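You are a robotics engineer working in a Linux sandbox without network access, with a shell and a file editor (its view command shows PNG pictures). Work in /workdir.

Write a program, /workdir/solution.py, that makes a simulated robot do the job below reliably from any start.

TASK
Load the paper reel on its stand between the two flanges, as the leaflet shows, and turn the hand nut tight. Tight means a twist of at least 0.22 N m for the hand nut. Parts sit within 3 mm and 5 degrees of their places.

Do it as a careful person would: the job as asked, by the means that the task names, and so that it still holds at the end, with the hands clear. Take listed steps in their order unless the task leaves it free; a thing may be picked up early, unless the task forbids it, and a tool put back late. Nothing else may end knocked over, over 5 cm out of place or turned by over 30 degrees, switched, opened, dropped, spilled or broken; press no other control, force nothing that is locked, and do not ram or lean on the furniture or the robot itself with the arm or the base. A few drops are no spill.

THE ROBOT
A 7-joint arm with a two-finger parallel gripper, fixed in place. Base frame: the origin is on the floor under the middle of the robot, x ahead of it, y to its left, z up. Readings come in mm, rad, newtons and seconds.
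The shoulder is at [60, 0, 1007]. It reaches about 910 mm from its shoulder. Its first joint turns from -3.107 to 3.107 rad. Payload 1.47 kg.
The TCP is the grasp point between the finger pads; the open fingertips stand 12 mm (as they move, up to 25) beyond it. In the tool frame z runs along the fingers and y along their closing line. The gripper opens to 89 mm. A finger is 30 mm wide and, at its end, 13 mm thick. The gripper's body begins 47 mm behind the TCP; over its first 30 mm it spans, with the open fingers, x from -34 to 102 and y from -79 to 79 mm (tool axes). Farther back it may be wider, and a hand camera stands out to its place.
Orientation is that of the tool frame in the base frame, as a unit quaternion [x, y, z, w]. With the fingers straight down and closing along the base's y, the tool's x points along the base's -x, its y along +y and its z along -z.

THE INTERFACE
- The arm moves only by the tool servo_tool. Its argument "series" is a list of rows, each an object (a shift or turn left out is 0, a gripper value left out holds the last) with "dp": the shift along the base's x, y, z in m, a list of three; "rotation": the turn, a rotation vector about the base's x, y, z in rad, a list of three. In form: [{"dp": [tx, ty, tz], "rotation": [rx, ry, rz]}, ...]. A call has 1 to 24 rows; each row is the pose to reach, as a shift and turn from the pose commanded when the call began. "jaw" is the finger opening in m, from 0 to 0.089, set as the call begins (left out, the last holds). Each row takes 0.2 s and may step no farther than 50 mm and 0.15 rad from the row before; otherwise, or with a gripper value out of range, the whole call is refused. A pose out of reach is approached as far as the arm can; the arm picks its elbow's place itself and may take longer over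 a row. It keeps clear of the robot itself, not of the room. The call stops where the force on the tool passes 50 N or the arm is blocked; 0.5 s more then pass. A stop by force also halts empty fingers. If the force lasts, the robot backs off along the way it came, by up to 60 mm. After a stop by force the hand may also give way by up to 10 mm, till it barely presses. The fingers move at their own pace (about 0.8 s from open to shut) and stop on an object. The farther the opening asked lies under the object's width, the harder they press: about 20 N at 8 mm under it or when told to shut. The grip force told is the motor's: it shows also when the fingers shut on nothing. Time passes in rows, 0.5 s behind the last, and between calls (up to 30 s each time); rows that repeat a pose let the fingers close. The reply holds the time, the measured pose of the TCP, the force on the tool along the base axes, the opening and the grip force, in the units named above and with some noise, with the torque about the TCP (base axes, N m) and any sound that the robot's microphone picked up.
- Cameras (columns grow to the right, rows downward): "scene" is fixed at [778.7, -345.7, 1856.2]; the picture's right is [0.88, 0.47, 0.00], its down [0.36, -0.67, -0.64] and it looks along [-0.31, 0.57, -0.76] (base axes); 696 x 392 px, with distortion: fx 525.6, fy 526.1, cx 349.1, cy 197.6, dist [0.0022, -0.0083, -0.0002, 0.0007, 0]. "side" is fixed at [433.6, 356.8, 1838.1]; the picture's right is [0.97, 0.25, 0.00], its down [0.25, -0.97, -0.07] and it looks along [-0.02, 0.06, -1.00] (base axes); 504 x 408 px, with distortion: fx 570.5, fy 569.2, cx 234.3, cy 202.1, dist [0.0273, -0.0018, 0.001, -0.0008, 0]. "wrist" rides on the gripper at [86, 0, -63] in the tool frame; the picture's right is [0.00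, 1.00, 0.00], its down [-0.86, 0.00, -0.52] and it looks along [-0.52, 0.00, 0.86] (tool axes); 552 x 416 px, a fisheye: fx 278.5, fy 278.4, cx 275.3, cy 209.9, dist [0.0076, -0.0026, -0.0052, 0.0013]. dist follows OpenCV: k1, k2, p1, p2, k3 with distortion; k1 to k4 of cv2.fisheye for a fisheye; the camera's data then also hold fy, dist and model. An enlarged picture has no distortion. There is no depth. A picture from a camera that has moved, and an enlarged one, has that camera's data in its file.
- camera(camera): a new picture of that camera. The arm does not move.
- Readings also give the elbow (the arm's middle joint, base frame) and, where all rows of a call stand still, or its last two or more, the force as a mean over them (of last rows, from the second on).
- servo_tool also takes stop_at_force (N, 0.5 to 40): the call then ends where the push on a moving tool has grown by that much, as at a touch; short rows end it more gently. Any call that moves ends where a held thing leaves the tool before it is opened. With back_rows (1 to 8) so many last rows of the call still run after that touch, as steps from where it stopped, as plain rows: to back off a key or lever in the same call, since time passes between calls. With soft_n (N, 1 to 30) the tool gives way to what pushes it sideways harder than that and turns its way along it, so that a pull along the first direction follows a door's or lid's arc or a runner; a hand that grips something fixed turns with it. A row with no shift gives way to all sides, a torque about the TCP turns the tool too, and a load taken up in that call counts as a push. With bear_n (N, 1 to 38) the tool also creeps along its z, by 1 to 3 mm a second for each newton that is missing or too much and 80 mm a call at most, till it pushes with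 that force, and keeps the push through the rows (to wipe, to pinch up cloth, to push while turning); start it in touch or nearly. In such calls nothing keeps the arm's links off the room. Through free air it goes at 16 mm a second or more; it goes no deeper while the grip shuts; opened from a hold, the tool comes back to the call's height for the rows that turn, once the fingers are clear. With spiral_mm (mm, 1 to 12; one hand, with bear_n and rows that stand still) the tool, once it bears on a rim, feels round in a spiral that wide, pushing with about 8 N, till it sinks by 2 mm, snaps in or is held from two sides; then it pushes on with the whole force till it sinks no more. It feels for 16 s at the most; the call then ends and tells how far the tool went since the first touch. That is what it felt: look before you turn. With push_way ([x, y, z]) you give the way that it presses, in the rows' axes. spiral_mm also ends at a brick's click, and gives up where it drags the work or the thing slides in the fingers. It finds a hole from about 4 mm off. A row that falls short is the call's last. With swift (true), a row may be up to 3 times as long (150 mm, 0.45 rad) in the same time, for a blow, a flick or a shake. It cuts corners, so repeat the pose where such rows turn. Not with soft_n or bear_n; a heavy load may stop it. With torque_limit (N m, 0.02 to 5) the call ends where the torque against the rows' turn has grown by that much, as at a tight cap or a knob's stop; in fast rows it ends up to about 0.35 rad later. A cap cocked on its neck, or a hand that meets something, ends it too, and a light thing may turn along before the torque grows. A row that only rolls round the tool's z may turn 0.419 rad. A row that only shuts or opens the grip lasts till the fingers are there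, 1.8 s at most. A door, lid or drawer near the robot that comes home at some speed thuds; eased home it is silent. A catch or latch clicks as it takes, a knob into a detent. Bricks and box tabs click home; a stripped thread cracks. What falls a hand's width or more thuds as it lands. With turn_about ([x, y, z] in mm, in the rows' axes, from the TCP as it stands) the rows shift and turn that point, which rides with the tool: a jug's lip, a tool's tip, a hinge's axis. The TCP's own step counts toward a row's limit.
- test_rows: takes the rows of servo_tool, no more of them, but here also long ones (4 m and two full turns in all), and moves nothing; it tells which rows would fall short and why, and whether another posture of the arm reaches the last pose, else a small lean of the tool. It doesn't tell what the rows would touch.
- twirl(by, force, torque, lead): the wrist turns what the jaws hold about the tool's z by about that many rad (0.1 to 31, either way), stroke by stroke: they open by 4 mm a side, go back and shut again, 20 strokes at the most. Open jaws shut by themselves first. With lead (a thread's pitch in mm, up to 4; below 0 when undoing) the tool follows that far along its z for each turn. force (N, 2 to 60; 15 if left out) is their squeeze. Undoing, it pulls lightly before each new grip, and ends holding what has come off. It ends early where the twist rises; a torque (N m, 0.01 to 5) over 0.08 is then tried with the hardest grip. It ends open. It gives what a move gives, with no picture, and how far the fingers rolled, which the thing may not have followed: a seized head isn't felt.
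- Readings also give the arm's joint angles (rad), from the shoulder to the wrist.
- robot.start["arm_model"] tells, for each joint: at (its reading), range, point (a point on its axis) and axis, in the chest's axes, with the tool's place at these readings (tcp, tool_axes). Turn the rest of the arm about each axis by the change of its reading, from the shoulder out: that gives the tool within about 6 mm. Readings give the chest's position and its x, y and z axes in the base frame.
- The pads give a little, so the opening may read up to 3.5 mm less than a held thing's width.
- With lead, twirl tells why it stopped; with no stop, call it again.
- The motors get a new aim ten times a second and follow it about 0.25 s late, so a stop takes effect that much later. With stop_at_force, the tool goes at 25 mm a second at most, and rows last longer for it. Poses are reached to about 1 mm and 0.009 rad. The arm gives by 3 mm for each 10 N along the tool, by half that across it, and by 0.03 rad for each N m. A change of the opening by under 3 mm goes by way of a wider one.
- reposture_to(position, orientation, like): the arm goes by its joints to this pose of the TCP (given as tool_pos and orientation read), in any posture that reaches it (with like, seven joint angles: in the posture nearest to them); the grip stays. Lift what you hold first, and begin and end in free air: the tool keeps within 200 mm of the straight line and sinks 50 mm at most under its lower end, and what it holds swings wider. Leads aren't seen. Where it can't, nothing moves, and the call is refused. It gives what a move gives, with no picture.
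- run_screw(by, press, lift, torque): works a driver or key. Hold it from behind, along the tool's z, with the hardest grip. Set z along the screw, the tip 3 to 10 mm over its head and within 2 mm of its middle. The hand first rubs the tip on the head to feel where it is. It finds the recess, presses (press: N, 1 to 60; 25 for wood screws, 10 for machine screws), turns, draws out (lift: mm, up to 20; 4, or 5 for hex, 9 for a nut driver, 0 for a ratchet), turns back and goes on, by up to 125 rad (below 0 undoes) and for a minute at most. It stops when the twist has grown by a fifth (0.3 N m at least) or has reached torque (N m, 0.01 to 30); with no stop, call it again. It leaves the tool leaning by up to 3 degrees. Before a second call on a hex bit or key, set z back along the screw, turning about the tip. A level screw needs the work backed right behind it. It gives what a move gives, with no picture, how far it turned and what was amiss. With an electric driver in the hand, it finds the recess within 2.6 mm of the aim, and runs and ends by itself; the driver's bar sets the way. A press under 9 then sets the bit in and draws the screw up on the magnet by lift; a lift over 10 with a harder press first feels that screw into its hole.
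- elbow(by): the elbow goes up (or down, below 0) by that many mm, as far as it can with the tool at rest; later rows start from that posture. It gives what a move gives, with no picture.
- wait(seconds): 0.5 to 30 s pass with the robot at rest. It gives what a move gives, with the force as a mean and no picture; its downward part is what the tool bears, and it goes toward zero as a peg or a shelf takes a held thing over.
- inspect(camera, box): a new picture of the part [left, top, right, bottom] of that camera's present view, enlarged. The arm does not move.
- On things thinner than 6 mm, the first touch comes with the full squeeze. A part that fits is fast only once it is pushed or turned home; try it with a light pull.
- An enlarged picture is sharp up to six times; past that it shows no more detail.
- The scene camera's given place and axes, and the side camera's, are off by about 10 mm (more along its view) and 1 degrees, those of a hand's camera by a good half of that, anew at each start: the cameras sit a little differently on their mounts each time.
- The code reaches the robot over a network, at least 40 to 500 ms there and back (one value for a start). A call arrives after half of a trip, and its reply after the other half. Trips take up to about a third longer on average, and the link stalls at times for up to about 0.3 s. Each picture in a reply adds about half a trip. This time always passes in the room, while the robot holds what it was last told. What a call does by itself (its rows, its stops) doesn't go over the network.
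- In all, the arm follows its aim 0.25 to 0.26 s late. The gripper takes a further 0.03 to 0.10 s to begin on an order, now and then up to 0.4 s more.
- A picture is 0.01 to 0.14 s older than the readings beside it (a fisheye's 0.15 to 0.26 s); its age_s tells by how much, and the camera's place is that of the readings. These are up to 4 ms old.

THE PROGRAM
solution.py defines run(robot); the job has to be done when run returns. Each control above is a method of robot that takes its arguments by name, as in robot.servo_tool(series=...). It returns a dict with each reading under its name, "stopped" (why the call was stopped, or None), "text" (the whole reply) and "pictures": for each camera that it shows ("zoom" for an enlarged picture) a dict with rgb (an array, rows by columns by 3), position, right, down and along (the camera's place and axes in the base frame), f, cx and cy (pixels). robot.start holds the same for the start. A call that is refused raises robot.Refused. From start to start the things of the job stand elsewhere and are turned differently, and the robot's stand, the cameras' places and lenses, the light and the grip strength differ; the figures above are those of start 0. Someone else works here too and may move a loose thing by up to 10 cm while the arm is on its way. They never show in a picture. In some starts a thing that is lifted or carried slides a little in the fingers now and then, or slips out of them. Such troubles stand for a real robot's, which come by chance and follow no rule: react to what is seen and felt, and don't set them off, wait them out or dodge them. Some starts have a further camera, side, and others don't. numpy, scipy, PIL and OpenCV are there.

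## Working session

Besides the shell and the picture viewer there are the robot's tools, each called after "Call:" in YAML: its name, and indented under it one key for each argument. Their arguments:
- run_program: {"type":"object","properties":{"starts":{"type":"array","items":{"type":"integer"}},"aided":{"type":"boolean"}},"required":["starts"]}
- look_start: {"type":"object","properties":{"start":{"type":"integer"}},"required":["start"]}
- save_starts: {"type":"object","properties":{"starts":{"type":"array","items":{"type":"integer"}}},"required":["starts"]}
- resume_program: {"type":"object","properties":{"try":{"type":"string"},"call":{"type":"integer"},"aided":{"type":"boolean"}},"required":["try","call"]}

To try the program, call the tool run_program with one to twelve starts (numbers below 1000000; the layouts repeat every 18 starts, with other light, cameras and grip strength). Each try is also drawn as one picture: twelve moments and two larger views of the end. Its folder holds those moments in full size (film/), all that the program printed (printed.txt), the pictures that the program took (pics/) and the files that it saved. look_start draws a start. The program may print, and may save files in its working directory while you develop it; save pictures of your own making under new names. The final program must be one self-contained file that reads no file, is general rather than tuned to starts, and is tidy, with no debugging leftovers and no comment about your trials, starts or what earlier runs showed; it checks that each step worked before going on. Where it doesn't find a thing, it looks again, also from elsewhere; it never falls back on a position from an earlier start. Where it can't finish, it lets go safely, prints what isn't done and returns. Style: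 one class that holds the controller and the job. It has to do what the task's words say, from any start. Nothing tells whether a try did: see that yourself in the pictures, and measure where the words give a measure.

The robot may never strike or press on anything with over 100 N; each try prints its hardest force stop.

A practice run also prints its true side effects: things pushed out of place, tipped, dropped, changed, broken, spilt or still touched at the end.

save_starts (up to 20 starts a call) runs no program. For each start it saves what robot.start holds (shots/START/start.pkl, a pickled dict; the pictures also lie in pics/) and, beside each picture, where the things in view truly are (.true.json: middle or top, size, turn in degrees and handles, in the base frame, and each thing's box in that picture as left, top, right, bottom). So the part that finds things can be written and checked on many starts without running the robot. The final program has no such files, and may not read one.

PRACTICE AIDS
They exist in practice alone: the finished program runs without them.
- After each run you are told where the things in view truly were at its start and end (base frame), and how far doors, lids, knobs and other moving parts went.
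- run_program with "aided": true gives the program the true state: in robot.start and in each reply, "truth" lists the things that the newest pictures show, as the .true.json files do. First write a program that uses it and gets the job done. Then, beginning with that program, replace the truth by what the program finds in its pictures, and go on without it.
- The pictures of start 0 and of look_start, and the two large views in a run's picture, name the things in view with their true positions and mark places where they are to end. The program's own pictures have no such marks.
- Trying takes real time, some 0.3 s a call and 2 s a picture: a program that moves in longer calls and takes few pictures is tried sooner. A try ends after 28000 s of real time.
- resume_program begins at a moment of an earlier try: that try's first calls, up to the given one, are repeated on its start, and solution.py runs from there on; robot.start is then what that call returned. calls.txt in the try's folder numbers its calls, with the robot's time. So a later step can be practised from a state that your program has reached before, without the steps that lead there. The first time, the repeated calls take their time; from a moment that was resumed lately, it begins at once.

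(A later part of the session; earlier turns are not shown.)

```bash
cd /workdir; ls; ls dev; wc -l dev/sol.py; sed -n 1,330p dev/sol.py
```

```text
dev
pics
runs
shots
solution.py
start0
__pycache__
base.py
c1.py
c2.py
ed.py
geo.py
mk.py
mont.py
off.py
per.py
sol.py
st.py
t1.py
t2.py
t3.py
t4.py
t5.py
t6.py
t7.py
tail.py
895 dev/sol.py
"""Loads the paper reel on its stand between the two flanges and turns the hand nut tight.

The leaflet's order, from the bottom up: bush, flange (cone up), reel, flange (cone down),
brake collar, hand nut. Lengths are in mm, angles in rad, places in the base frame.
"""
from types import SimpleNamespace as Record

import cv2
import numpy as np
from scipy.optimize import least_squares
from scipy.spatial.transform import Rotation

UP = np.array([0.0, 0.0, 1.0])
CAMERA = np.array([86.0, 0.0, -63.0])  # nominal place of the wrist camera in the tool frame
CELL = 3.0                             # size of a cell of the bench map
PLATE, SPINDLE = 12.0, 156.5           # top of the stand's plate and spindle over the bench
SNUG, TIGHT = 0.3, 0.38                # N m for the hand nut; the job asks for 0.22
TILTS = (0.0, 0.2, 0.35, 0.5, 0.62, 0.73)

# Colours are (middle, spread) of log red/green, log blue/green and log brightness,
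# each relative to the bench.
GREEN = ((0.0, 0.0, -0.1), (0.09, 0.09, 0.7))
BLUE = ((-0.03, 0.19, -0.17), (0.1, 0.1, 0.4))
TAN = ((0.39, -0.11, 0.1), (0.17, 0.13, 0.45))
BRONZE = ((0.4, -0.55, -0.25), (0.22, 0.3, 0.6))
GLINT = ((0.2, -0.25, 0.35), (0.2, 0.25, 0.4))
WHITE = ((0.17, 0.17, 0.5), (0.13, 0.13, 0.35))
RED = ((1.0, 0.04, -0.35), (0.5, 0.25, 0.6))
BLACK = ((0.15, 0.12, -0.85), (0.16, 0.16, 0.55))

# face: inner and outer radius of the coloured ring; edges: circles as (radius, depth under the
# top), a hole's radius below 0; solids: cylinders as (radius, height); seat: height of the foot
# over the bench when loaded; width, level, side: what the pads hold, how high over the foot and
# how far from the axis; tilts: the hand's tilts that can thread the part, the best one first.
PARTS = (
    dict(name="bush", colours=(BRONZE, GLINT), face=(11, 17), radius=19, height=14, seat=12, gap=0,
         edges=((18.5, 0), (-10, 0)), solids=((19, 14),), width=38, level=1.5, side=0,
         tilts=(0.73,)),
    dict(name="lower flange", colours=(TAN,), face=(35, 78), radius=82, height=42, seat=26, gap=0,
         edges=((82, 22), (20.6, 0), (-10, 0)), solids=((82, 20), (26, 42)), width=50, level=20,
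         side=0, tilts=(0.73,)),
    dict(name="reel", colours=(WHITE,), face=(33, 60), radius=64, height=60, seat=46, gap=16,
         edges=((64, 0), (-28.9, 0)), solids=((64, 60),), width=43, level=33, side=42.5,
         tilts=(0.35, 0.5, 0.2, 0.0)),
    dict(name="upper flange", colours=(TAN,), face=(35, 78), radius=82, height=42, seat=84, gap=0,
         edges=((82, 16), (20.1, 0), (-10, 0)), solids=((82, 26), (20, 42)), width=40, level=28.5,
         side=0, tilts=(0.5, 0.35, 0.62, 0.2, 0.73, 0.0)),
    dict(name="brake collar", colours=(RED,), face=(11, 19), radius=21, height=16, seat=126, gap=0,
         edges=((20.5, 0), (-10, 0)), solids=((21, 16),), width=42, level=1.5, side=0,
         tilts=(0.62, 0.5, 0.73, 0.35, 0.2)),
    dict(name="hand nut", colours=(BLACK,), face=(7, 17), radius=23, height=24, seat=142, gap=9.5,
         edges=((15.5, 0), (-6.6, 0)), solids=((23, 24),), width=44, level=2.5, side=0,
         tilts=(0.62, 0.5, 0.73, 0.35)),
)
STAND = Record(colours=(BLUE,), face=(15, 70), radius=85)
TIP = Record(edges=((5.0, 0),), radius=5)
RIM = Record(edges=((82.0, 0),), radius=82)


class ReelLoader:
    """The controller and the job. A step that fails raises RuntimeError and is tried anew."""

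    def __init__(self, robot):
        self.robot = robot
        self.reading = robot.start
        self.shoulder = np.array(robot.start["chest position"]) + robot.start["arm_model"]["point"][0]
        self.bench = 740.0
        self.spindle = None
        self.parts = [Record(**part, top=None, loaded=False) for part in PARTS]
        self.bush, self.lower, self.reel, self.upper, self.collar, self.nut = self.parts
        self.held = None
        self.lens = robot.start["pictures"]["wrist"]
        self.lens_turn = self.turn.inv() * self.picture_turn(self.lens)
        self.mount = np.r_[self.lens_turn.inv().apply(CAMERA), 0, 0, 0]
        self.set_map(self.shoulder, 950)

    # ------------------------------------------------------------------ moving

    @property
    def place(self):
        return np.array(self.reading["tool_pos"], float)

    @property
    def turn(self):
        return Rotation.from_quat(self.reading["orientation"])

    @property
    def opening(self):
        return self.reading["gripper_width"]

    def heading(self, point):
        return np.arctan2(*(point - self.shoulder)[1::-1])

    def attitude(self, point, twist=0.0, tilt=0.0):
        """Fingers down with the camera on the far side, then tilted outward and twisted."""
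        return Rotation.from_euler("ZY", [self.heading(point) + np.pi + twist, np.pi + tilt])

    def twist(self, point, turn):
        closing = turn.apply([0, 1, 0])
        return (np.arctan2(closing[1], closing[0]) - self.heading(point) + 1.5 * np.pi) % (2 * np.pi) - np.pi

    def servo(self, rows, **options):
        self.reading = self.robot.servo_tool(series=rows, **options)
        stopped = self.reading["stopped"]
        if self.held and (self.opening < self.held.part.width - 11 or "left the tool" in (stopped or "")):
            part, self.held = self.held.part, None
            raise RuntimeError(f"the {part.name} slipped out of the fingers")
        return stopped

    def move(self, place, turn=None, pace=30.0):
        """Goes through free air in a straight line, starting and ending gently."""
        shift = place - self.place
        spin = np.zeros(3) if turn is None else (turn * self.turn.inv()).as_rotvec()
        count = int(max(np.linalg.norm(shift), 335 * np.linalg.norm(spin)) / pace) + 1
        if count > 23:
            self.move(self.place + shift / 2, Rotation.from_rotvec(spin / 2) * self.turn, pace)
            return self.move(place, turn, pace)
        shares = [*(1 - np.cos(np.linspace(0, np.pi, count + 1)[1:])) / 2, 1]
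        stopped = self.servo([dict(dp=list(shift * s / 1000), rotation=list(spin * s)) for s in shares])
        if stopped or np.linalg.norm(place - self.place) > 8:
            raise RuntimeError(f"the arm did not get there ({stopped or 'out of reach'})")

    def settle(self, place, turn=None, pace=30.0):
        """Moves, then trims what is left."""
        self.move(place, turn, pace)
        if np.linalg.norm(place - self.place) > 1.3:
            self.move(place)

    def feel(self, place, force, pace=5.0):
        """Goes slowly toward a place; tells whether it touched something on the way."""
        shift = place - self.place
        count = min(24, int(np.linalg.norm(shift) / pace) + 1)
        rows = [dict(dp=list(shift * row / count / 1000)) for row in range(1, count + 1)]
        return bool(self.servo(rows, stop_at_force=force))

    def lower_to(self, height, force=6):
        """Goes down until something stops it. The hand gives way at each touch, which frees what binds."""
        for _ in range(15):
            before = self.place[2]
            touched = self.feel(np.r_[self.place[:2], height], force)
            if not touched or before - self.place[2] < 1.5 or self.place[2] - height < 4:
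                break

    def jaw(self, opening, shift=(0, 0, 0), rows=4):
        self.servo([dict(dp=list(np.array(shift) / 1000))] * rows, jaw=min(opening, 89) / 1000)

    def travel(self, place, turn):
        """Goes up, across above the spindle's tip, and down."""
        pace = 20.0 if self.held else 30.0
        under = self.place[2] - self.held_top()[2] + self.held.part.height if self.held else 30
        level = self.bench + SPINDLE + 22 + max(under, 26)
        if self.place[2] < level - 3:
            self.move(np.r_[self.place[:2], level], pace=pace)
            if self.held and self.held.sound:
                self.check_hold()
        over = np.r_[place[:2], max(place[2], level)]
        twist = self.twist(place, turn) - self.twist(self.place, self.turn)
        if abs(twist) > 2:
            middle = (self.place + over) / 2
            swing = twist / 2 + self.heading(middle) - self.heading(self.place)
            self.move(middle, Rotation.from_rotvec(swing * UP) * self.turn, pace)
        self.move(over, turn, pace)
        if place[2] < level:
            self.move(place, pace=pace)

    def aim(self, target, distance, twist=0.0, tilt=0.54):
        """Puts the wrist camera at a distance from a target, looking at it."""
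        turn = self.attitude(target, twist, tilt)
        self.travel(target - distance * (turn * self.lens_turn).apply(UP) - turn.apply(CAMERA), turn)

    def beside(self, point, outward, left):
        heading = self.heading(point)
        return point + Rotation.from_rotvec(heading * UP).apply([outward, left, 0])

    # ------------------------------------------------------------------ pictures

    @staticmethod
    def picture_turn(picture):
        return Rotation.from_matrix(np.column_stack([picture["right"], picture["down"], picture["along"]]))

    def view(self, picture, tcp=None):
        """A picture with its geometry; the wrist camera's place follows from the TCP's."""
        view = Record(rgb=picture["rgb"], fisheye=picture.get("model") == "fisheye",
                      dist=picture.get("dist"), middle=np.array([picture["cx"], picture["cy"]]),
                      focal=np.array([picture["f"], picture.get("fy", picture["f"])]),
                      base=np.array(picture["position"] if tcp is None else tcp),
                      told_turn=self.picture_turn(picture))
        return self.mounted(view, np.zeros(6) if tcp is None else self.mount)

    @staticmethod
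    def mounted(view, mount):
        """Corrects a view for how the camera really sits on its mount."""
        view.place = view.base + view.told_turn.apply(mount[:3])
        view.axes = (view.told_turn * Rotation.from_rotvec(mount[3:])).as_matrix()
        return view

    def look(self, camera="wrist"):
        picture = self.robot.camera(camera=camera)["pictures"][camera]
        return self.view(picture, self.place if camera == "wrist" else None)

    def zoom(self, point, radius):
        """An enlarged wrist picture of what lies within a radius of a point."""
        whole = self.view(self.lens, self.place)
        whole.told_turn = self.turn * self.lens_turn
        pixels = self.project(self.mounted(whole, self.mount), self.rings(Record(edges=((radius, 0),)), point))
        size = np.array(whole.rgb.shape[1::-1])
        first = np.clip(pixels.min(0), 0, size - 40)
        box = np.r_[first, np.clip(pixels.max(0), first + 40, size)]
        reply = self.robot.inspect(camera="wrist", box=[int(edge) for edge in box])
        return self.view(reply["pictures"]["zoom"], self.place)

    @staticmethod
    def project(view, points):
        ray = (points - view.place) @ view.axes
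        side, depth = ray[..., :2], ray[..., 2:]
        if view.fisheye:
            off = np.linalg.norm(side, axis=-1, keepdims=True) + 1e-9
            angle = np.minimum(np.arctan2(off, depth), 1.4)
            flat = side / off * angle * np.polyval([*view.dist[::-1], 1], angle ** 2)
        else:
            flat = side / np.maximum(depth, 1.0)
        return view.middle + view.focal * flat

    @staticmethod
    def sample(image, pixels):
        pixels = pixels.astype(np.float32)
        return cv2.remap(image, pixels[..., 0], pixels[..., 1], cv2.INTER_LINEAR,
                         borderMode=cv2.BORDER_REPLICATE)

    # ------------------------------------------------------------------ finding things by colour

    def set_map(self, middle, half):
        steps = np.arange(-half, half, CELL)
        self.grid = middle[:2] + np.dstack(np.meshgrid(steps, steps))
        away = np.linalg.norm(self.grid - self.shoulder[:2], axis=-1)
        self.workspace = (away > 250) & (away < 1000)

    def on_map(self, layer, points):
        cells = np.clip(np.rint((points[..., :2] - self.grid[0, 0]) / CELL).astype(int), 0, len(layer) - 1)
        return layer[cells[..., 1], cells[..., 0]]

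    def chart(self, view, height):
        """A picture laid out on a level plane, in colours relative to the bench's."""
        pixels = self.project(view, np.dstack([self.grid, np.full(self.workspace.shape, height)]))
        seen = ((pixels > 0) & (pixels < np.array(view.rgb.shape[1::-1]) - 1)).all(-1) & self.workspace
        plane = self.sample(cv2.GaussianBlur(view.rgb, (0, 0), 0.6), pixels)
        red, green, blue = cv2.split(np.log(plane.astype(np.float32) + 8))
        tints = np.dstack([red - green, blue - green, (red + green + blue) / 3])
        bench = seen & (np.abs(2 * green - red - blue - 0.38) < 0.22) & (np.abs(red - blue) < 0.4) & (green > 4)
        if bench.sum() < 500:
            return np.full_like(tints, 9)
        usual = np.median(tints[bench], 0)
        for _ in range(2):
            bench = seen & (np.abs(tints - usual) < [0.05, 0.05, 0.5]).all(-1)
            usual = np.median(tints[bench], 0) if bench.any() else usual
        return np.where(seen[..., None], tints - usual, np.float32(9))

    @staticmethod
    def likeness(tints, *colours):
        return np.max([np.exp(-0.25 * (((tints - middle) / spread) ** 2).sum(-1) ** 2)
                       for middle, spread in np.float32(colours)], 0)

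    @staticmethod
    def band(layer, inner, outer):
        """The mean of a layer over a ring round each cell."""
        half = int(outer / CELL) + 1
        away = CELL * np.hypot(*np.mgrid[-half:half + 1, -half:half + 1])
        kernel = ((away >= inner) & (away <= outer)).astype(np.float32)
        return cv2.filter2D(layer, -1, kernel / kernel.sum(), borderType=cv2.BORDER_CONSTANT)

    def spot(self, view, thing, height):
        """Places where a ring of the thing's size and colour lies on the bench, the best first."""
        tints = self.chart(view, height)
        like = self.likeness(tints, *thing.colours)
        score = self.band(like, *thing.face) - 1.5 * self.band(like, thing.radius + 6, thing.radius + 15)
        ground = self.likeness(tints, GREEN, BLUE)
        score *= np.minimum(1, 3 * self.band(ground, thing.radius + 5, thing.radius + 20))
        places = []
        while len(places) < 3 and score.max() > 0.38:
            place = self.grid[np.unravel_index(score.argmax(), score.shape)]
            places.append(np.r_[place, height])
            score[np.linalg.norm(self.grid - place, axis=-1) < 1.5 * thing.radius] = 0
        return places

    # ------------------------------------------------------------------ measuring things by their edges

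    @staticmethod
    def rings(thing, top, lean=(0, 0)):
        angle = np.linspace(0, 2 * np.pi, 72, endpoint=False)
        points = [np.column_stack([abs(radius) * np.cos(angle), radius * np.sin(angle), np.full(72, -depth)])
                  for radius, depth in thing.edges]
        return top + Rotation.from_rotvec([*lean, 0]).apply(np.vstack(points))

    def outline(self, view, thing, top, lean=(0, 0)):
        """The thing's edges in a picture, and the directions that lead off its upper faces."""
        pixels = self.project(view, self.rings(thing, top, lean)).reshape(len(thing.edges), -1, 2)
        along = (np.roll(pixels, -1, 1) - np.roll(pixels, 1, 1)).reshape(-1, 2)
        return pixels.reshape(-1, 2), along[:, ::-1] * [-1, 1] / np.linalg.norm(along, axis=1, keepdims=True)

    def search(self, view, logs, thing, guess, reach, rise):
        """The place near a guess where most of the thing's edges lie along edges of the picture."""
        scale = view.focal[0] / np.linalg.norm(guess - view.place)
        step = max(reach / 18, 1.5 / scale)
        blur = max(1.0, 0.55 * step * scale)
        down, right = np.gradient(cv2.GaussianBlur(logs, (0, 0), blur), axis=(0, 1))
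        grain = np.dstack([(right ** 2 - down ** 2).sum(-1), 2 * (right * down).sum(-1)])
        grain /= np.linalg.norm(grain, axis=-1, keepdims=True) + (0.05 / blur) ** 2
        steps = np.arange(-reach, reach + step / 2, step)
        shifts = np.stack(np.meshgrid(steps, steps, 0.0), -1).reshape(-1, 3)
        sight = (view.place - guess) / (view.place - guess)[2]
        finds = []
        for lift in np.linspace(-rise, rise, 1 + 2 * int(np.ceil(rise / 3))):
            middle = guess + lift * sight
            across = self.outline(view, thing, middle)[1]
            wanted = np.column_stack([across[:, 0] ** 2 - across[:, 1] ** 2, 2 * across.prod(1)])
            pixels = self.project(view, self.rings(thing, middle) + shifts[:, None])
            score = (self.sample(grain, pixels) * wanted).sum(-1).mean(-1)
            finds.append((score.max(), middle + shifts[score.argmax()]))
        return max(finds, key=lambda find: find[0])[1], blur

    def fit(self, view, thing, guess, reach, rise=0.0, leaning=False):
        """Fits the thing's circular edges within reach (sideways) and rise (in height) of a guess.

        Gives the middle of its top, its lean, and the share of its edges that were found there.
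        """
        logs = np.log(view.rgb.astype(np.float32) + 12)
        top, blur = self.search(view, logs, thing, guess, reach, rise)
        logs = cv2.GaussianBlur(logs, (0, 0), 0.9)
        pose, expected = np.r_[top, 0, 0], np.r_[guess, 0, 0]
        stiffness = np.r_[0, 0, 0.05 if rise else 100, [1 if leaning else 1e4] * 2]
```

```bash
cd /workdir; sed -n 330,640p dev/sol.py
```

```text
        stiffness = np.r_[0, 0, 0.05 if rise else 100, [1 if leaning else 1e4] * 2]
        for window in (2 * blur + 3, blur + 3, 3, 2):
            pixels, across = self.outline(view, thing, pose[:3], pose[3:])
            offsets = np.arange(-window - 0.75, window + 0.8, 0.25)
            profile = self.sample(logs, pixels[:, None] + offsets[:, None] * across[:, None])
            slope = np.linalg.norm(profile[:, 6:] - profile[:, :-6], axis=-1)
            inner = slope[:, 1:-1]
            peaks = (inner >= slope[:, :-2]) & (inner > slope[:, 2:])
            peaks &= inner > np.maximum(0.05, 0.35 * slope.max(1, keepdims=True))
            found, edges = peaks.any(1), pixels + offsets[4:-4][peaks.argmax(1), None] * across

            def gaps(trial):
                return ((self.project(view, self.rings(thing, trial[:3], trial[3:])) - edges) * across).sum(1)

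            def misfit(trial):
                gap = gaps(trial) * found * 4 / window
                return np.r_[np.sign(gap) * np.sqrt(np.log1p(gap ** 2)), (trial - expected) * stiffness]

            pose = least_squares(misfit, pose, x_scale=[1, 1, 1, 0.02, 0.02], max_nfev=12).x
        return Record(top=pose[:3], lean=pose[3:], share=np.mean(found & (np.abs(gaps(pose)) < 1)))

    def measure(self, thing, guess, reach, rise=0.0, leaning=False, share=0.55):
        """Fits the thing in a new enlarged picture; None if it is not there."""
        found = self.fit(self.zoom(guess, thing.radius + reach + 4), thing, guess, reach, rise, leaning)
        print("   measure", getattr(thing, "name", ""), (found.top - guess).round(2), found.lean.round(3), round(found.share, 2))  # DEBUG
        return found if found.share >= share else None

    # ------------------------------------------------------------------ getting to know the bench

    def overhead(self, middle):
        """Yields wrist pictures from above a place, then from other places round it."""
        for outward, left in ((0, 0), (-60, -140), (-60, 140), (110, -100), (110, 100)):
            self.aim(self.beside(np.r_[middle[:2], self.bench], outward, left), 440)
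            yield self.look()

    def glances(self):
        """Yields the room camera's picture, then wrist pictures from all round the robot's front."""
        yield self.look("scene")
        ahead = self.heading(self.place)
        for swing in (0, 0.6, 1.2, 0.6, 0, -0.6, -1.2):
            bearing = np.array([np.cos(ahead + swing), np.sin(ahead + swing), 0])
            self.aim(np.r_[self.shoulder[:2], self.bench] + 520 * bearing, 500)
            yield self.look()

    def find_stand(self):
        """Finds the stand roughly: it is near the flanges, which show best from afar."""
        for view in self.glances():
            flanges = self.spot(view, self.lower, self.bench + 23)[:2]
            if not flanges:
                continue
            middle = np.mean(flanges, 0)
            for close in self.overhead(middle):
                for plate in self.spot(close, STAND, self.bench + PLATE):
                    if np.linalg.norm(plate - middle) < 350:
                        return plate
        raise RuntimeError("the stand was not found")

    def find_rims(self, plate):
        for view in self.overhead(plate):
            rims = [self.measure(RIM, place, 22, 15) for place in self.spot(view, self.lower, self.bench + 23)]
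            rims = [rim.top for rim in rims if rim]
            if len(rims) == 2:
                return rims
        raise RuntimeError("the two flanges were not found")

    def calibrate(self, plate):
        """Works out how the wrist camera sits from views of both flanges; returns the wide views."""
        rims, sights, views = self.find_rims(plate), [], []
        for which, twist, tilt, distance, left in (
                (0, 0.9, 0.15, 310, 0), (0, -0.9, 0.8, 300, 0), (0, 0, 0.4, 370, 110),
                (1, 0.9, 0.8, 300, 0), (1, -0.9, 0.15, 310, 0), (1, 0, 0.4, 370, -110)):
            self.aim(self.beside(rims[which], 0, left), distance, twist, tilt)
            views.append(self.look())
            view = self.zoom(rims[which], 108)
            rim = self.fit(view, RIM, rims[which], 22, 15)
            if rim.share < 0.6:
                raise RuntimeError("a flange is no longer where it was seen")
            sights.append((which, view, (rim.top - view.place) @ view.axes))

        def misfit(trial):
            return np.ravel([self.mounted(view, trial[:6]).place + view.axes @ ray - trial[6:].reshape(2, 3)[which]
                             for which, view, ray in sights])

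        best = least_squares(misfit, np.r_[self.mount, rims[0], rims[1]], loss="soft_l1", f_scale=0.3,
                             x_scale=np.repeat([1, 0.01, 1, 1], 3))
        low, high = sorted(best.x[6:].reshape(2, 3), key=lambda rim: rim[2])
        print("calib", len(sights), best.x[:3].round(2), np.degrees(best.x[3:6]).round(2), low.round(1), high.round(1), best.fun.std().round(2), np.abs(best.fun).max().round(2))  # DEBUG
        if np.abs(best.fun).max() > 1.5:
            raise RuntimeError("the views of the flanges do not agree")
        if abs(high[2] - low[2] - 6) > 2.5:
            raise RuntimeError("the flanges do not lie one cone up, one cone down")
        self.mount = best.x[:6]
        self.bench = (low[2] + high[2]) / 2 - 23
        return [self.mounted(view, self.mount) for view in views]

    def find_spindle(self, plate):
        """Measures the spindle's tip from straight above."""
        tip = np.r_[plate[:2], self.bench + SPINDLE]
        for reach in (24, 8, 8, 8):
            self.aim(tip, 150)
            found = self.measure(TIP, tip, reach, share=0.75)
            if found and np.linalg.norm(found.top - tip) < 3:
                return found.top
            tip = found.top if found else tip
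        raise RuntimeError("the spindle's tip was not found")

    def map_bench(self, views):
        """Maps the free bench. Unknown things count as rising from their foot as the leaflet does."""
        green = np.any([self.likeness(self.chart(view, self.bench), GREEN) > 0.5 for view in views], 0)
        offset = self.grid - self.spindle[:2]
        away = np.linalg.norm(offset, axis=-1)
        blue = self.likeness(self.chart(views[-1], self.bench + PLATE), BLUE) * ((away > 64) & (away < 86))
        corner = np.angle((blue * np.exp(4j * np.arctan2(offset[..., 1], offset[..., 0]))).sum()) / 4
        sides = [Rotation.from_rotvec((corner + angle) * UP).as_matrix()[:2, :2] for angle in (np.pi / 4, -np.pi / 4)]
        self.plate_axes = min(sides, key=lambda axes: green[(np.abs(np.abs(offset @ axes) - [72, 0]) < 8).all(-1)].mean())
        free = green | (away < 100)
        for part in self.parts:
            free |= np.linalg.norm(self.grid - part.top[:2], axis=-1) < part.radius + 6 + 0.3 * part.height
        behind = np.any([self.on_map(green, self.shoulder[:2] + share * (self.grid - self.shoulder[:2]))
                         for share in np.arange(0.5, 1, 0.03)], 0)
        inside = CELL * cv2.distanceTransform((~free).astype(np.uint8), cv2.DIST_L2, 5)
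        self.clutter = np.where(behind & (inside > 5), np.minimum(1.7 * inside, 275), 0)
        free |= cv2.morphologyEx(free.astype(np.uint8), cv2.MORPH_CLOSE, np.ones((3, 3))) > 0
        self.room = CELL * cv2.distanceTransform(free.astype(np.uint8), cv2.DIST_L2, 5)
        cv2.imwrite("map.png", np.dstack([np.clip(self.clutter, 0, 255), np.clip(self.room * 4, 0, 255), green * 120]).astype(np.uint8)[::-1])  # DEBUG
        print("plate", np.degrees(np.arctan2(*self.plate_axes[::-1, 0])).round(1), self.spindle.round(1), round(self.bench, 1))  # DEBUG

    def survey(self):
        """Finds all parts that are not loaded yet; returns the views that it took."""
        missing, views = [part for part in self.parts if not part.loaded], []
        for view in self.overhead(self.spindle):
            views.append(view)
            missing = [part for part in missing if not self.find(view, part)]
            if not missing:
                return views
        raise RuntimeError("not found on the bench: " + ", ".join(part.name for part in missing))

    def find(self, view, part):
        """Looks for a part in a wide view. A place that is new is checked in an enlarged picture."""
        top = self.bench + part.height
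        places = self.spot(view, part, top - part.edges[0][1])
        if part.top is not None and any(np.linalg.norm((place - part.top)[:2]) < 9 for place in places):
            return True
        for place in places:
            guess = np.r_[place[:2], top]
            if np.linalg.norm((guess - self.spindle)[:2]) < 40:
                continue
            found = self.measure(part, guess, 12, share=0.4 if part is self.nut else 0.55)
            if found and (part.radius < 80 or self.is_right_way_up(part, found.top)):
                part.top = found.top
                return True
        return False

    def is_right_way_up(self, flange, top):
        """The two flanges differ in how high their discs lie."""
        disc = top - flange.edges[0][1] * UP
        rim = self.measure(RIM, disc, 8, 9, share=0.5)
        return rim is not None and abs(rim.top[2] - disc[2]) < 3

    def explore(self):
        """Turns the wrist to the middle of its range, then gets to know camera, stand and parts."""
        self.move(self.place, Rotation.from_rotvec(self.reading["joint angles"][6] * UP) * self.turn)
        self.jaw(89, rows=1)
        self.set_map(self.shoulder, 950)
        plate = self.find_stand()
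        self.set_map(plate, 540)
        views = self.calibrate(plate)
        self.aim(plate, 330)
        plate = (self.spot(self.look(), STAND, self.bench + PLATE) or [plate])[0]
        self.spindle = self.find_spindle(plate)
        self.map_bench(views + self.survey()[::-1])

    # ------------------------------------------------------------------ planning a grip

    @staticmethod
    def fingertip(opening):
        """How far the fingertips stand beyond the TCP."""
        return np.sqrt(55 ** 2 - (opening / 2 - 9) ** 2) - 30

    def hand(self, opening):
        """Points on the hand's surface, in the tool frame."""
        half, tip = opening / 2, self.fingertip(opening)
        boxes = (((-15, 15), (half - 3, half + 14), (tip - 45, tip + 2)),   # finger
                 ((-15, 15), (half - 8, half + 32), (-47, tip - 45)),       # its links
                 ((-15, 15), (0, 79), (-77, -47)),                          # knuckle
                 ((-24, 24), (0, 47), (-60, -47)),                          # palm
                 ((-36, 36), (0, 59), (-140, -60)),                         # body
                 ((-59, -35), (0, 25), (-120, -81)),                        # cable box
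                 ((72, 107), (0, 25), (-120, -67)),                         # camera
                 ((34, 72), (0, 12), (-135, -105)),                         # its bracket
                 ((-52, 52), (0, 59), (-290, -140)))                        # wrist
        points = []
        for box in boxes:
            steps = [np.linspace(low, high, int(np.clip((high - low) / 6, 3, 9))) for low, high in box]
            lattice = np.stack(np.meshgrid(*steps), -1).reshape(-1, 3)
            points.append(lattice[(lattice[..., None] == np.array(box)).any((1, 2))])
        points = np.vstack(points)
        return np.vstack([points, points * [1, -1, 1]])

    def wrist(self, place, turn):
        """Where the wrist joint is, about, with the tool in a pose."""
        axis = turn.apply(UP)
        back = np.r_[(self.shoulder - place)[:2], 0]
        back -= axis * (back @ axis)
        return place - 247 * axis + 76 * back / np.linalg.norm(back)

    def forearm(self, wrist):
        """The forearm's direction with the elbow up. The arm swings widely if the tool lines up with it."""
        reach = wrist - self.shoulder
        span = np.linalg.norm(reach)
        dip = np.arccos((351 ** 2 + span ** 2 - 298 ** 2) / (2 * 351 * span)) - 0.22 - np.arcsin(reach[2] / span)
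        return Rotation.from_euler("ZY", [self.heading(wrist), dip]).apply([1, 0, 0])

    def cylinders(self, without, loaded):
        """The spindle and the parts as rows of x, y, radius, top; 'loaded' ones are on the spindle."""
        rows = [(*self.spindle[:2], 8, self.spindle[2])]
        rows += [(*(self.spindle[:2] + side * self.plate_axes[:, 0]), 16, self.bench + 16) for side in (-72, 72)]
        for index, part in enumerate(self.parts):
            if part is not without:
                middle, foot = (self.spindle, part.seat) if index < loaded else (part.top, 0)
                rows += [(*middle[:2], radius, self.bench + foot + height) for radius, height in part.solids]
        return np.array(rows)

    def clearance(self, points, cylinders):
        """How far some points keep from the cylinders, the stand's plate and the clutter."""
        over = points[:, 2] - self.bench
        aside = np.linalg.norm(points[:, None, :2] - cylinders[:, :2], axis=-1) - cylinders[:, 2]
        plate = np.abs((points[:, :2] - self.spindle[:2]) @ self.plate_axes).max(1) - 61
        clutter = self.on_map(self.clutter, points)
        return min(np.maximum(aside, points[:, 2:] - cylinders[:, 3]).min(),
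                   np.maximum(plate, over - PLATE).min(),
                   np.where(clutter > 0, (over - clutter) / 2, 99).min())

    def pose_cost(self, place, turn, hand, cylinders):
        """Grows as a pose comes near things or the limits of the arm; infinite if it cannot be taken."""
        wrist = self.wrist(place, turn)
        high = wrist + (self.spindle[2] + 90 - place[2]) * UP
        spans = np.linalg.norm(np.array([wrist, high]) - self.shoulder, axis=1)
        if spans.max() > 636 or spans.min() < 170:
            return np.inf
        joint = wrist + 70 * self.rings(Record(edges=((1, 0.3), (0.6, 0.85), (0.2, 1))), np.zeros(3))[::3]
        clearance = self.clearance(np.vstack([place + turn.apply(hand), joint]), cylinders)
        if clearance < 3:
            return np.inf
        bend = min(np.arccos(self.forearm(point) @ turn.apply(UP)) for point in (wrist, high))
        return (max(0, 14 - clearance) / 6 + max(0, spans.max() - 610) / 30 + max(0, 260 - spans.min()) / 60
                + 4 * max(0, 0.55 - bend))

    def grip_place(self, part, top, grip):
        """The TCP's place for a grip. A tilted hand holds with the lowest corner of its pads."""
        closing = grip.turn.apply([0, 1, 0])
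        corner = top + (part.level - part.height) * UP + grip.side * closing
        corner -= 15 * (1 - grip.tilt / 0.8) * np.cross(UP, closing)
        return corner - grip.turn.apply([-15, 0, self.fingertip(part.width)])

    def plan_grip(self, part, top, tilts, loaded, shunned=()):
        """The best way to hold a part whose top is at a place; None if there is none."""
        hand, cylinders = self.hand(part.width + 14), self.cylinders(part, loaded)
        grips = [Record(tilt=tilt, twist=twist, side=side, cost=0.4 * rank + 0.3 * twist ** 2)
                 for rank, tilt in enumerate(tilts) for twist in np.arange(-1.8, 1.9, 0.2)
                 for side in {part.side, -part.side}
                 if all(abs(twist - other) > 0.3 for other in shunned)]
        best, least = None, np.inf
        for grip in sorted(grips, key=lambda grip: grip.cost):
            if grip.cost >= least:
                break
            grip.turn = self.attitude(top, grip.twist, grip.tilt)
            cost = grip.cost + self.pose_cost(self.grip_place(part, top, grip), grip.turn, hand, cylinders)
            if cost < least:
                best, least = grip, cost
        return best

    def plan_release(self, top, twists):
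        """The best pose in which the held part's top is at a place; None if there is none."""
        part = self.held.part
        cylinders = self.cylinders(part, self.count_loaded())
        if np.allclose(top[:2], self.spindle[:2]):
            cylinders = cylinders[(cylinders[:, 2] > 30) | (cylinders[:, :2] != self.spindle[:2]).any(1)]
        hand, present, poses = self.hand(part.width + 12), self.twist(self.place, self.turn), []
        for twist in twists:
            swing = twist + self.heading(top) - self.heading(self.place) - present
            turn = Rotation.from_rotvec(swing * UP) * self.turn
            place = top - turn.apply(self.held.offset)
            poses.append((0.3 * twist ** 2 + 0.3 * abs(twist - present) + self.pose_cost(place, turn, hand, cylinders), place, turn))
        cost, place, turn = min(poses, key=lambda pose: pose[0])
        return (place, turn) if np.isfinite(cost) else None

    def count_loaded(self):
        return sum(part.loaded for part in self.parts)

    def free_places(self, part):
        """Places on the open bench where a part is clear of the stand, the nearest first."""
        places = self.grid[::9, ::9].reshape(-1, 2)
        good = self.on_map(self.room, places) > min(part.radius, 50) + 25
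        good &= np.linalg.norm(places - self.spindle[:2], axis=1) > 82 + max(part.radius + 15, 70)
        for other in self.parts:
            if other is not part and not other.loaded:
                good &= np.linalg.norm(places - other.top[:2], axis=1) > part.radius + other.radius + 30
        places = places[good]
        order = np.argsort(np.linalg.norm(places - part.top[:2], axis=1))
        return [np.r_[place, self.bench + part.height] for place in places[order[:120]]]

    def is_handy(self, part, top):
        """Whether a part at a place is out of the flange's way and can be gripped when its turn comes."""
        if part is self.reel and np.linalg.norm((top - self.spindle)[:2]) < 82 + part.radius + 6:
            return False
        return self.plan_grip(part, top, part.tilts, self.parts.index(part)) is not None

    # ------------------------------------------------------------------ handling the parts

    def held_top(self):
```

```bash
cd /workdir; sed -n 640,1000p dev/sol.py; cat dev/tail.py; cat dev/mk.py; cat dev/ed.py; cat dev/off.py
```

```text
    def held_top(self):
        return self.place + self.turn.apply(self.held.offset)

    def pick(self, part, tilts):
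        """Takes a part off the bench."""
        shunned = []
        for _ in range(4):
            grip = self.plan_grip(part, part.top, tilts, self.count_loaded(), shunned)
            if grip is None:
                break
            print("pick", part.name, part.top.round(1), "tilt", grip.tilt, "twist", round(grip.twist, 1), "side", grip.side)  # DEBUG
            lift = max(part.height - part.level + 35, 75 - part.level)
            self.jaw(part.width + 14, rows=1)
            self.travel(self.grip_place(part, part.top, grip) + lift * UP, grip.turn)
            before = part.top
            self.confirm(part, 14)
            if np.linalg.norm(part.top - before) > 4:
                continue
            if self.take(part, grip):
                return self.draw_clear(part)
            shunned.append(grip.twist)
            self.move(self.place + lift * UP)
            self.confirm(part, 14)
        raise RuntimeError(f"the {part.name} could not be gripped")

    def confirm(self, part, reach):
        found = self.measure(part, part.top, reach, share=0.35)
        if not found:
            raise RuntimeError(f"the {part.name} is no longer where it was seen")
        part.top = found.top

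    def take(self, part, grip):
        """Lowers the fingers round a part and shuts them; tells whether they hold it."""
        near = (part.height - part.level + 5) * UP
        if self.feel(self.grip_place(part, part.top, grip) + near, 5):
            return False
        self.confirm(part, 5)
        place = self.grip_place(part, part.top, grip)
        self.settle(place + near, grip.turn)
        if part is self.lower:
            if not self.grip_cone(grip):
                return False
        else:
            if self.feel(place, 5, pace=4) and self.place[2] > place[2] + 3:
                return False
            self.jaw(0, rows=6)
        print("   grip", self.opening, self.reading["gripper_force"], (self.place - place).round(1), self.reading["force"])  # DEBUG
        width = self.opening
        if abs(width - part.width) < 5.5:
            self.held = Record(part=part, sound=True, offset=self.turn.inv().apply(part.top - self.place))
            self.move(self.place + 6 * UP, pace=2)
            print("   lifted", self.opening, self.reading["force"])  # DEBUG
            if self.opening > width - (0.7 if part is self.lower else 4):
                return True
            self.held = None
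            self.feel(self.place - 6 * UP, 4, pace=2)
        self.jaw(part.width + 14)
        return False

    def grip_cone(self, grip):
        """A cone holds only at its very foot, and best where it feels narrowest."""
        def grip_at(angle):
            trial = Record(tilt=grip.tilt, side=0, turn=Rotation.from_rotvec(angle * UP) * grip.turn)
            place = self.grip_place(self.lower, self.lower.top, trial)
            self.jaw(57, 3 * UP, rows=2)
            self.settle(place + 5 * UP, trial.turn)
            if not self.feel(place - 5 * UP, 2.5, pace=1.5) or self.place[2] > place[2] + 4:
                return np.inf
            self.jaw(0, rows=5)
            print("   cone", round(angle, 2), self.opening, (self.place - place).round(1))  # DEBUG
            return self.opening

        if self.feel(self.grip_place(self.lower, self.lower.top, grip) + 6 * UP, 4):
            return False
        angles = (-0.17, -0.06, 0.06, 0.17)
        widths = [grip_at(angle) for angle in angles]
        best = int(np.argmin(widths))
        return np.isfinite(widths[best] if best == len(angles) - 1 else grip_at(angles[best]))

    def draw_clear(self, part):
        """Draws a part that lies under the loaded flange out sideways, then lifts it a little."""
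        outward = np.r_[(self.held_top() - self.spindle)[:2], 0]
        short = 82 + part.radius + 6 - np.linalg.norm(outward)
        if self.lower.loaded and short > 0:
            if self.feel(self.place + short * outward / np.linalg.norm(outward), 6):
                raise RuntimeError(f"the {part.name} cannot be drawn clear of the stand")
        self.move(self.place + 25 * UP, pace=7)

    def check_hold(self):
        """Measures how the part sits in the fingers; returns its lean."""
        part = self.held.part
        found = self.measure(part, self.held_top(), 10, 9, leaning=part.radius > 50, share=0.35)
        if not found or np.linalg.norm(found.lean) > 0.15:
            self.held.sound = False
            raise RuntimeError(f"the {part.name} does not sit in the fingers as it should")
        self.held.offset = self.turn.inv().apply(found.top - self.place)
        return np.r_[found.lean, 0]

    def let_go(self, spread=12):
        """Opens the fingers and lifts them away. In the reel's core, the inner one stays in place."""
        part, outward = self.held.part, self.place - self.held_top()
        closing = self.turn.apply([0, 1, 0])
        self.held = None
        if part is self.reel:
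            self.jaw(self.opening + 7, 2.5 * np.sign(outward @ closing) * closing, rows=5)
        else:
            self.jaw(self.opening + spread, rows=5)
        print("   released", self.reading["force"])  # DEBUG
        self.move(self.place + 30 * UP, pace=8)

    def set_down(self, handy=True):
        """Puts the held part on the open bench, if so wanted at a place that is handy for later."""
        part = self.held.part
        for top in self.free_places(part):
            pose = self.plan_release(top, np.arange(-1.5, 1.6, 0.5))
            if pose and (not handy or self.is_handy(part, top)):
                print("set down", part.name, top.round(0))  # DEBUG
                self.travel(pose[0] + 70 * UP, pose[1])
                self.feel(pose[0] - 8 * UP, 3.5, pace=4)
                part.top = top
                return self.let_go()
        raise RuntimeError(f"there is no free place for the {part.name}")

    def make_room(self, part):
        """Shifts parts that would be out of the hand's reach or in the way when their turn comes."""
        for other in self.parts[self.parts.index(part):]:
            if not self.is_handy(other, other.top):
                self.pick(other, (0.35, 0.2, 0.5, 0.0, 0.62, 0.73))
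                self.set_down()

    def thread(self, part):
        """Lowers the held part over the spindle as far as it and the hand can go."""
        seat = np.r_[self.spindle[:2], self.bench + part.seat + part.height]
        pose = self.plan_release(seat + (14 if part is self.bush else 0) * UP, np.arange(-1.6, 1.7, 0.2))
        if pose is None:
            raise RuntimeError(f"the hand has no room to put the {part.name} on")
        over = self.spindle + (part.height + 12) * UP
        self.travel(over + 8 * UP - pose[1].apply(self.held.offset), pose[1])
        for _ in range(3):
            lean = self.check_hold()
            turn = Rotation.from_rotvec(-lean if np.linalg.norm(lean) > 0.01 else 0 * UP) * self.turn
            aside = self.aside(part)
            self.settle(over + aside - turn.apply(self.held.offset), turn, pace=10)
            corner = self.turn.apply([-15, 0, self.fingertip(self.opening)])[2]
            height = max(self.place[2] + seat[2] + part.gap - 3 - self.held_top()[2], self.spindle[2] - 126 - corner)
            self.lower_to(height)
            print("   thread", part.name, round(self.place[2] - height, 1), self.reading["force"], self.opening, (self.held_top() - seat).round(1))  # DEBUG
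            if self.place[2] - height < (18 if part is self.reel else 6.5):
                return
            self.move(np.r_[self.place[:2], self.place[2] + over[2] - self.held_top()[2]], pace=10)
        raise RuntimeError(f"the {part.name} does not go down the spindle")

    def aside(self, part):
        """The reel goes on a little off centre, which leaves room for the finger in its core."""
        closing = self.turn.apply([0, 1, 0]) * [1, 1, 0]
        return 3.5 * np.sign((self.place - self.held_top()) @ closing) * closing * (part is self.reel)

    def is_seated(self, part):
        """Looks from the side, where a wrong height shows."""
        seat = np.r_[self.spindle[:2], self.bench + part.seat + part.height]
        turn, sights = self.attitude(seat, 0, 0.35), []
        self.jaw(89, rows=1)
        for left in (90, -90):
            camera = np.r_[self.beside(seat, 0, left)[:2], max(self.spindle[2] + 160, seat[2] + 200)]
            self.travel(camera - turn.apply(CAMERA), turn)
            found = self.measure(part, seat, 6, 6, share=0.35)
            if not found:
                return False
            sights.append((camera, found.top))
        top = least_squares(lambda point: np.ravel([np.cross(point - seen, seen - camera) for camera, seen in sights]), seat).x
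        print("   seat", part.name, (top - seat).round(2))  # DEBUG
        return np.linalg.norm((top - seat)[:2]) < 3 and abs(top[2] - seat[2]) < 3

    def tighten(self):
        """Grips the nut on the spindle from straight above and runs it down until it is tight."""
        turn = self.attitude(self.spindle)
        start = self.held_top()[2] - self.nut.height
        self.let_go(spread=16)
        place = np.r_[self.spindle[:2], start + 8 + self.fingertip(self.nut.width)]
        self.jaw(62, rows=1)
        self.move(place + 35 * UP, turn)
        self.settle(place + 22 * UP, turn)
        if self.feel(place, 4):
            raise RuntimeError("the fingers do not get round the hand nut")
        self.settle(place)
        for _ in range(8):
            self.reading = self.robot.twirl(by=31, force=15, torque=0.22, lead=1.75)
            print("   twirl", self.reading["tool_pos"], self.reading["text"].split("1.0]]")[-1].replace("\n", "; "))  # DEBUG
            if self.reading["stopped"] and self.pull_tight():
                return self.move(self.place + 45 * UP, pace=10)
        raise RuntimeError("the hand nut does not get tight")

    def pull_tight(self):
        """Turns the nut on in small steps until the mean twist is high or the pads ride up on its lobes."""
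        lobes = round((self.reading["joint angles"][6] + 0.6) / (np.pi / 3))
        self.jaw(60, rows=2)
        self.move(self.place, Rotation.from_rotvec(lobes * np.pi / 3 * UP) * self.turn)
        self.jaw(0, rows=6)
        twists, narrowest = [0] * 4, self.opening
        while 30 < self.opening < narrowest + 2.5 and len(twists) < 55 and np.mean(twists[-4:]) < TIGHT:
            self.servo([dict(rotation=[0, 0, -0.03])])
            twists.append(self.reading["ft_torque"][2])
            narrowest = min(narrowest, self.opening)
        print("   twists", np.round(twists[4:], 2).tolist(), narrowest, self.opening, self.reading["joint angles"][6])  # DEBUG
        self.jaw(60)
        return np.mean(twists[-4:]) >= SNUG

    # ------------------------------------------------------------------ the job

    def load(self, part):
        self.survey()
        self.make_room(part)
        self.pick(part, part.tilts)
        self.thread(part)
        if part is self.nut:
            self.tighten()
        else:
            self.let_go()
        if not self.is_seated(part):
            raise RuntimeError(f"the {part.name} is not on its seat")
        part.loaded = True

    def recover(self):
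        """Puts down what the hand holds and lifts it clear."""
        if self.held:
            self.set_down(handy=False)
        self.jaw(self.opening + 10)
        self.move(np.r_[self.place[:2], max(self.place[2], self.bench + SPINDLE + 50)], pace=12)
        self.jaw(89)

    def attempt(self, step, *arguments):
        """Does a step, trying again after a mishap; tells whether it got done."""
        for _ in range(5):
            try:
                step(*arguments)
                return True
            except (RuntimeError, self.robot.Refused) as mishap:
                print(f"Mishap: {mishap}.")
                print("      ", self.place, self.reading["force"], self.opening, self.reading["stopped"])  # DEBUG
            try:
                self.recover()
            except (RuntimeError, self.robot.Refused) as mishap:
                print(f"Mishap while clearing the hand: {mishap}.")
        return False

    def run(self):
        if self.spindle is not None or self.attempt(self.explore):
            for part in self.parts:
                if not part.loaded and not self.attempt(self.load, part):
                    break
        undone = [part.name for part in self.parts if not part.loaded]
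        print("Not done: " + ", ".join(undone) + "." if undone else "The reel is loaded and the hand nut is tight.")


def run(robot):
    ReelLoader(robot).run()


# ---------------------------------------------------------------- development harness
import pickle as _pickle, copy as _copy


class _Spy:
    def __init__(s, robot, n):
        s.robot, s.n, s.start, s.Refused = robot, n, robot.start, robot.Refused
        s.trace = []

    def __getattr__(s, name):
        f = getattr(s.robot, name)

        def g(**kw):
            s.n += 1
            r = f(**kw)
            if name not in ("camera", "inspect", "test_rows"):
                s.trace.append(f"{s.n} {name} t={r['t']} p={r['tool_pos']} F={r['force']} w={r['gripper_width']} g={r['gripper_force']} "
                               f"q={r['joint angles']} {r.get('heard') or ''} {r['stopped'] or ''} "
                               + " ".join(f"{k}={v}" for k, v in kw.items() if k != 'series'))
                if r.get("heard"):
                    print("      heard", r["heard"], "call", s.n)
            return r
        return g


class _Dev(ReelLoader):
    fits = []

    def snap(self, tag):
        state = {k: v for k, v in self.__dict__.items() if k not in ("robot",)}
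        _pickle.dump(state, open(f"state_{self.robot.n:03d}_{tag.replace(' ', '_')}.pkl", "wb"))
        print(f"  [{self.robot.n}] {tag} t={self.reading['t']} q={self.reading['joint angles']}")

    def fit(self, view, thing, guess, *a, **k):
        found = super().fit(view, thing, guess, *a, **k)
        v = _copy.copy(view)
        v.rgb = cv2.imencode(".png", view.rgb)[1]
        self.fits.append((self.robot.n, v, _copy.copy(thing), guess, a, k, found, self.place, self.turn, self.held is not None))
        return found


for _name in ("load", "thread", "tighten", "pick", "is_seated", "recover"):
    def _wrap(name):
        def method(self, *a, **k):
            self.snap(name + "_" + (getattr(a[0], "name", "") if a else ""))
            return getattr(ReelLoader, name)(self, *a, **k)
        return method
    if hasattr(ReelLoader, _name):
        setattr(_Dev, _name, _wrap(_name))


_log = open("log.txt", "w")
_print = print


def print(*a):
    _print(*a, file=_log, flush=True)
    if not str(a[0]).startswith((" ", "pick", "plate", "calib")):
        _print(*a)


def run(robot):
    if RESUME:
        self = _Dev.__new__(_Dev)
        self.__dict__.update(_pickle.load(open(RESUME, "rb")))
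        for part, spec in zip(self.parts, PARTS):
            part.__dict__.update(spec)
        self.robot = _Spy(robot, int(RESUME.split("state_")[1][:3]))
        self.reading = robot.start
    else:
        self = _Dev(_Spy(robot, 0))
    try:
        exec(CODE, globals(), dict(self=self))
    finally:
        _pickle.dump(self.fits, open("fits.pkl", "wb"))
        open("trace.txt", "w").write("\n".join(self.robot.trace) + "\n")
import sys, glob
src = open('/workdir/dev/sol.py').read()
resume = None; code = "self.run()"
if len(sys.argv) > 1 and sys.argv[1] != '-':
    resume = glob.glob('/workdir/runs/' + sys.argv[1])[0]
if len(sys.argv) > 2:
    code = sys.argv[2]
    if code.endswith('.py'): code = open(code).read()
open('/workdir/solution.py', 'w').write(src + f"\nRESUME = {resume!r}\nCODE = {code!r}\n" + open('/workdir/dev/tail.py').read())
print(resume)
P='/workdir/dev/sol.py'
s=open(P).read()
def rep(a,b):
    global s
    assert s.count(a)==1,(s.count(a),a)
    s=s.replace(a,b)
def between(a,b,new):
    global s
    assert s.count(a)==1,(s.count(a),a)
    i=s.index(a); j=s.index(b,i+len(a))
    s=s[:i]+new+s[j:]
def save():
    compile(s,'sol','exec'); open(P,'w').write(s)
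import pickle, glob, sys, copy, importlib, numpy as np, cv2
sys.path.insert(0,'/workdir/dev')
import sol
from types import SimpleNamespace as Record
np.set_printoptions(suppress=True, precision=2, linewidth=200)
def fits(run):
    out=[]
    for n,v,thing,guess,a,k,found,place,turn,held in pickle.load(open(glob.glob(f'/workdir/runs/{run}/fits.pkl')[0],'rb')):
        v.rgb=cv2.imdecode(v.rgb,1)
        out.append(Record(n=n,view=v,thing=thing,guess=guess,a=a,k=k,found=found,place=place,turn=turn,held=held,name=getattr(thing,'name','rim' if thing.radius>50 else 'tip')))
    return out
S=sol.ReelLoader.__new__(sol.ReelLoader)
def draw(f, found=None, thing=None, scale=1):
    found=found or f.found; thing=thing or f.thing
    im=np.ascontiguousarray(f.view.rgb[:,:,::-1]); 
    im=cv2.resize(im,None,fx=scale,fy=scale,interpolation=cv2.INTER_CUBIC)
    for p in S.project(f.view,S.rings(thing,found.top,found.lean))[::2]:
        cv2.circle(im,tuple(np.rint(((p+.5)*scale-.5)*16).astype(int).tolist()),12,(255,0,255),-1,cv2.LINE_AA,4)
    cv2.putText(im,f"{f.n} {f.name} {found.share:.2f}",(5,18),0,0.6,(255,255,255),2)
    return im
def sheet(ims,out,cols=3,w=500):
    cells=[]
    for im in ims:
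        s=min(w/im.shape[1],w*0.8/im.shape[0]); r=cv2.resize(im,None,fx=s,fy=s,interpolation=cv2.INTER_AREA)
        c=np.zeros((int(w*0.8)+1,w+1,3),np.uint8); c[:r.shape[0],:r.shape[1]]=r; cells.append(c)
    while len(cells)%cols: cells.append(np.zeros_like(cells[0]))
    cv2.imwrite(out,np.vstack([np.hstack(cells[i:i+cols]) for i in range(0,len(cells),cols)]))
```

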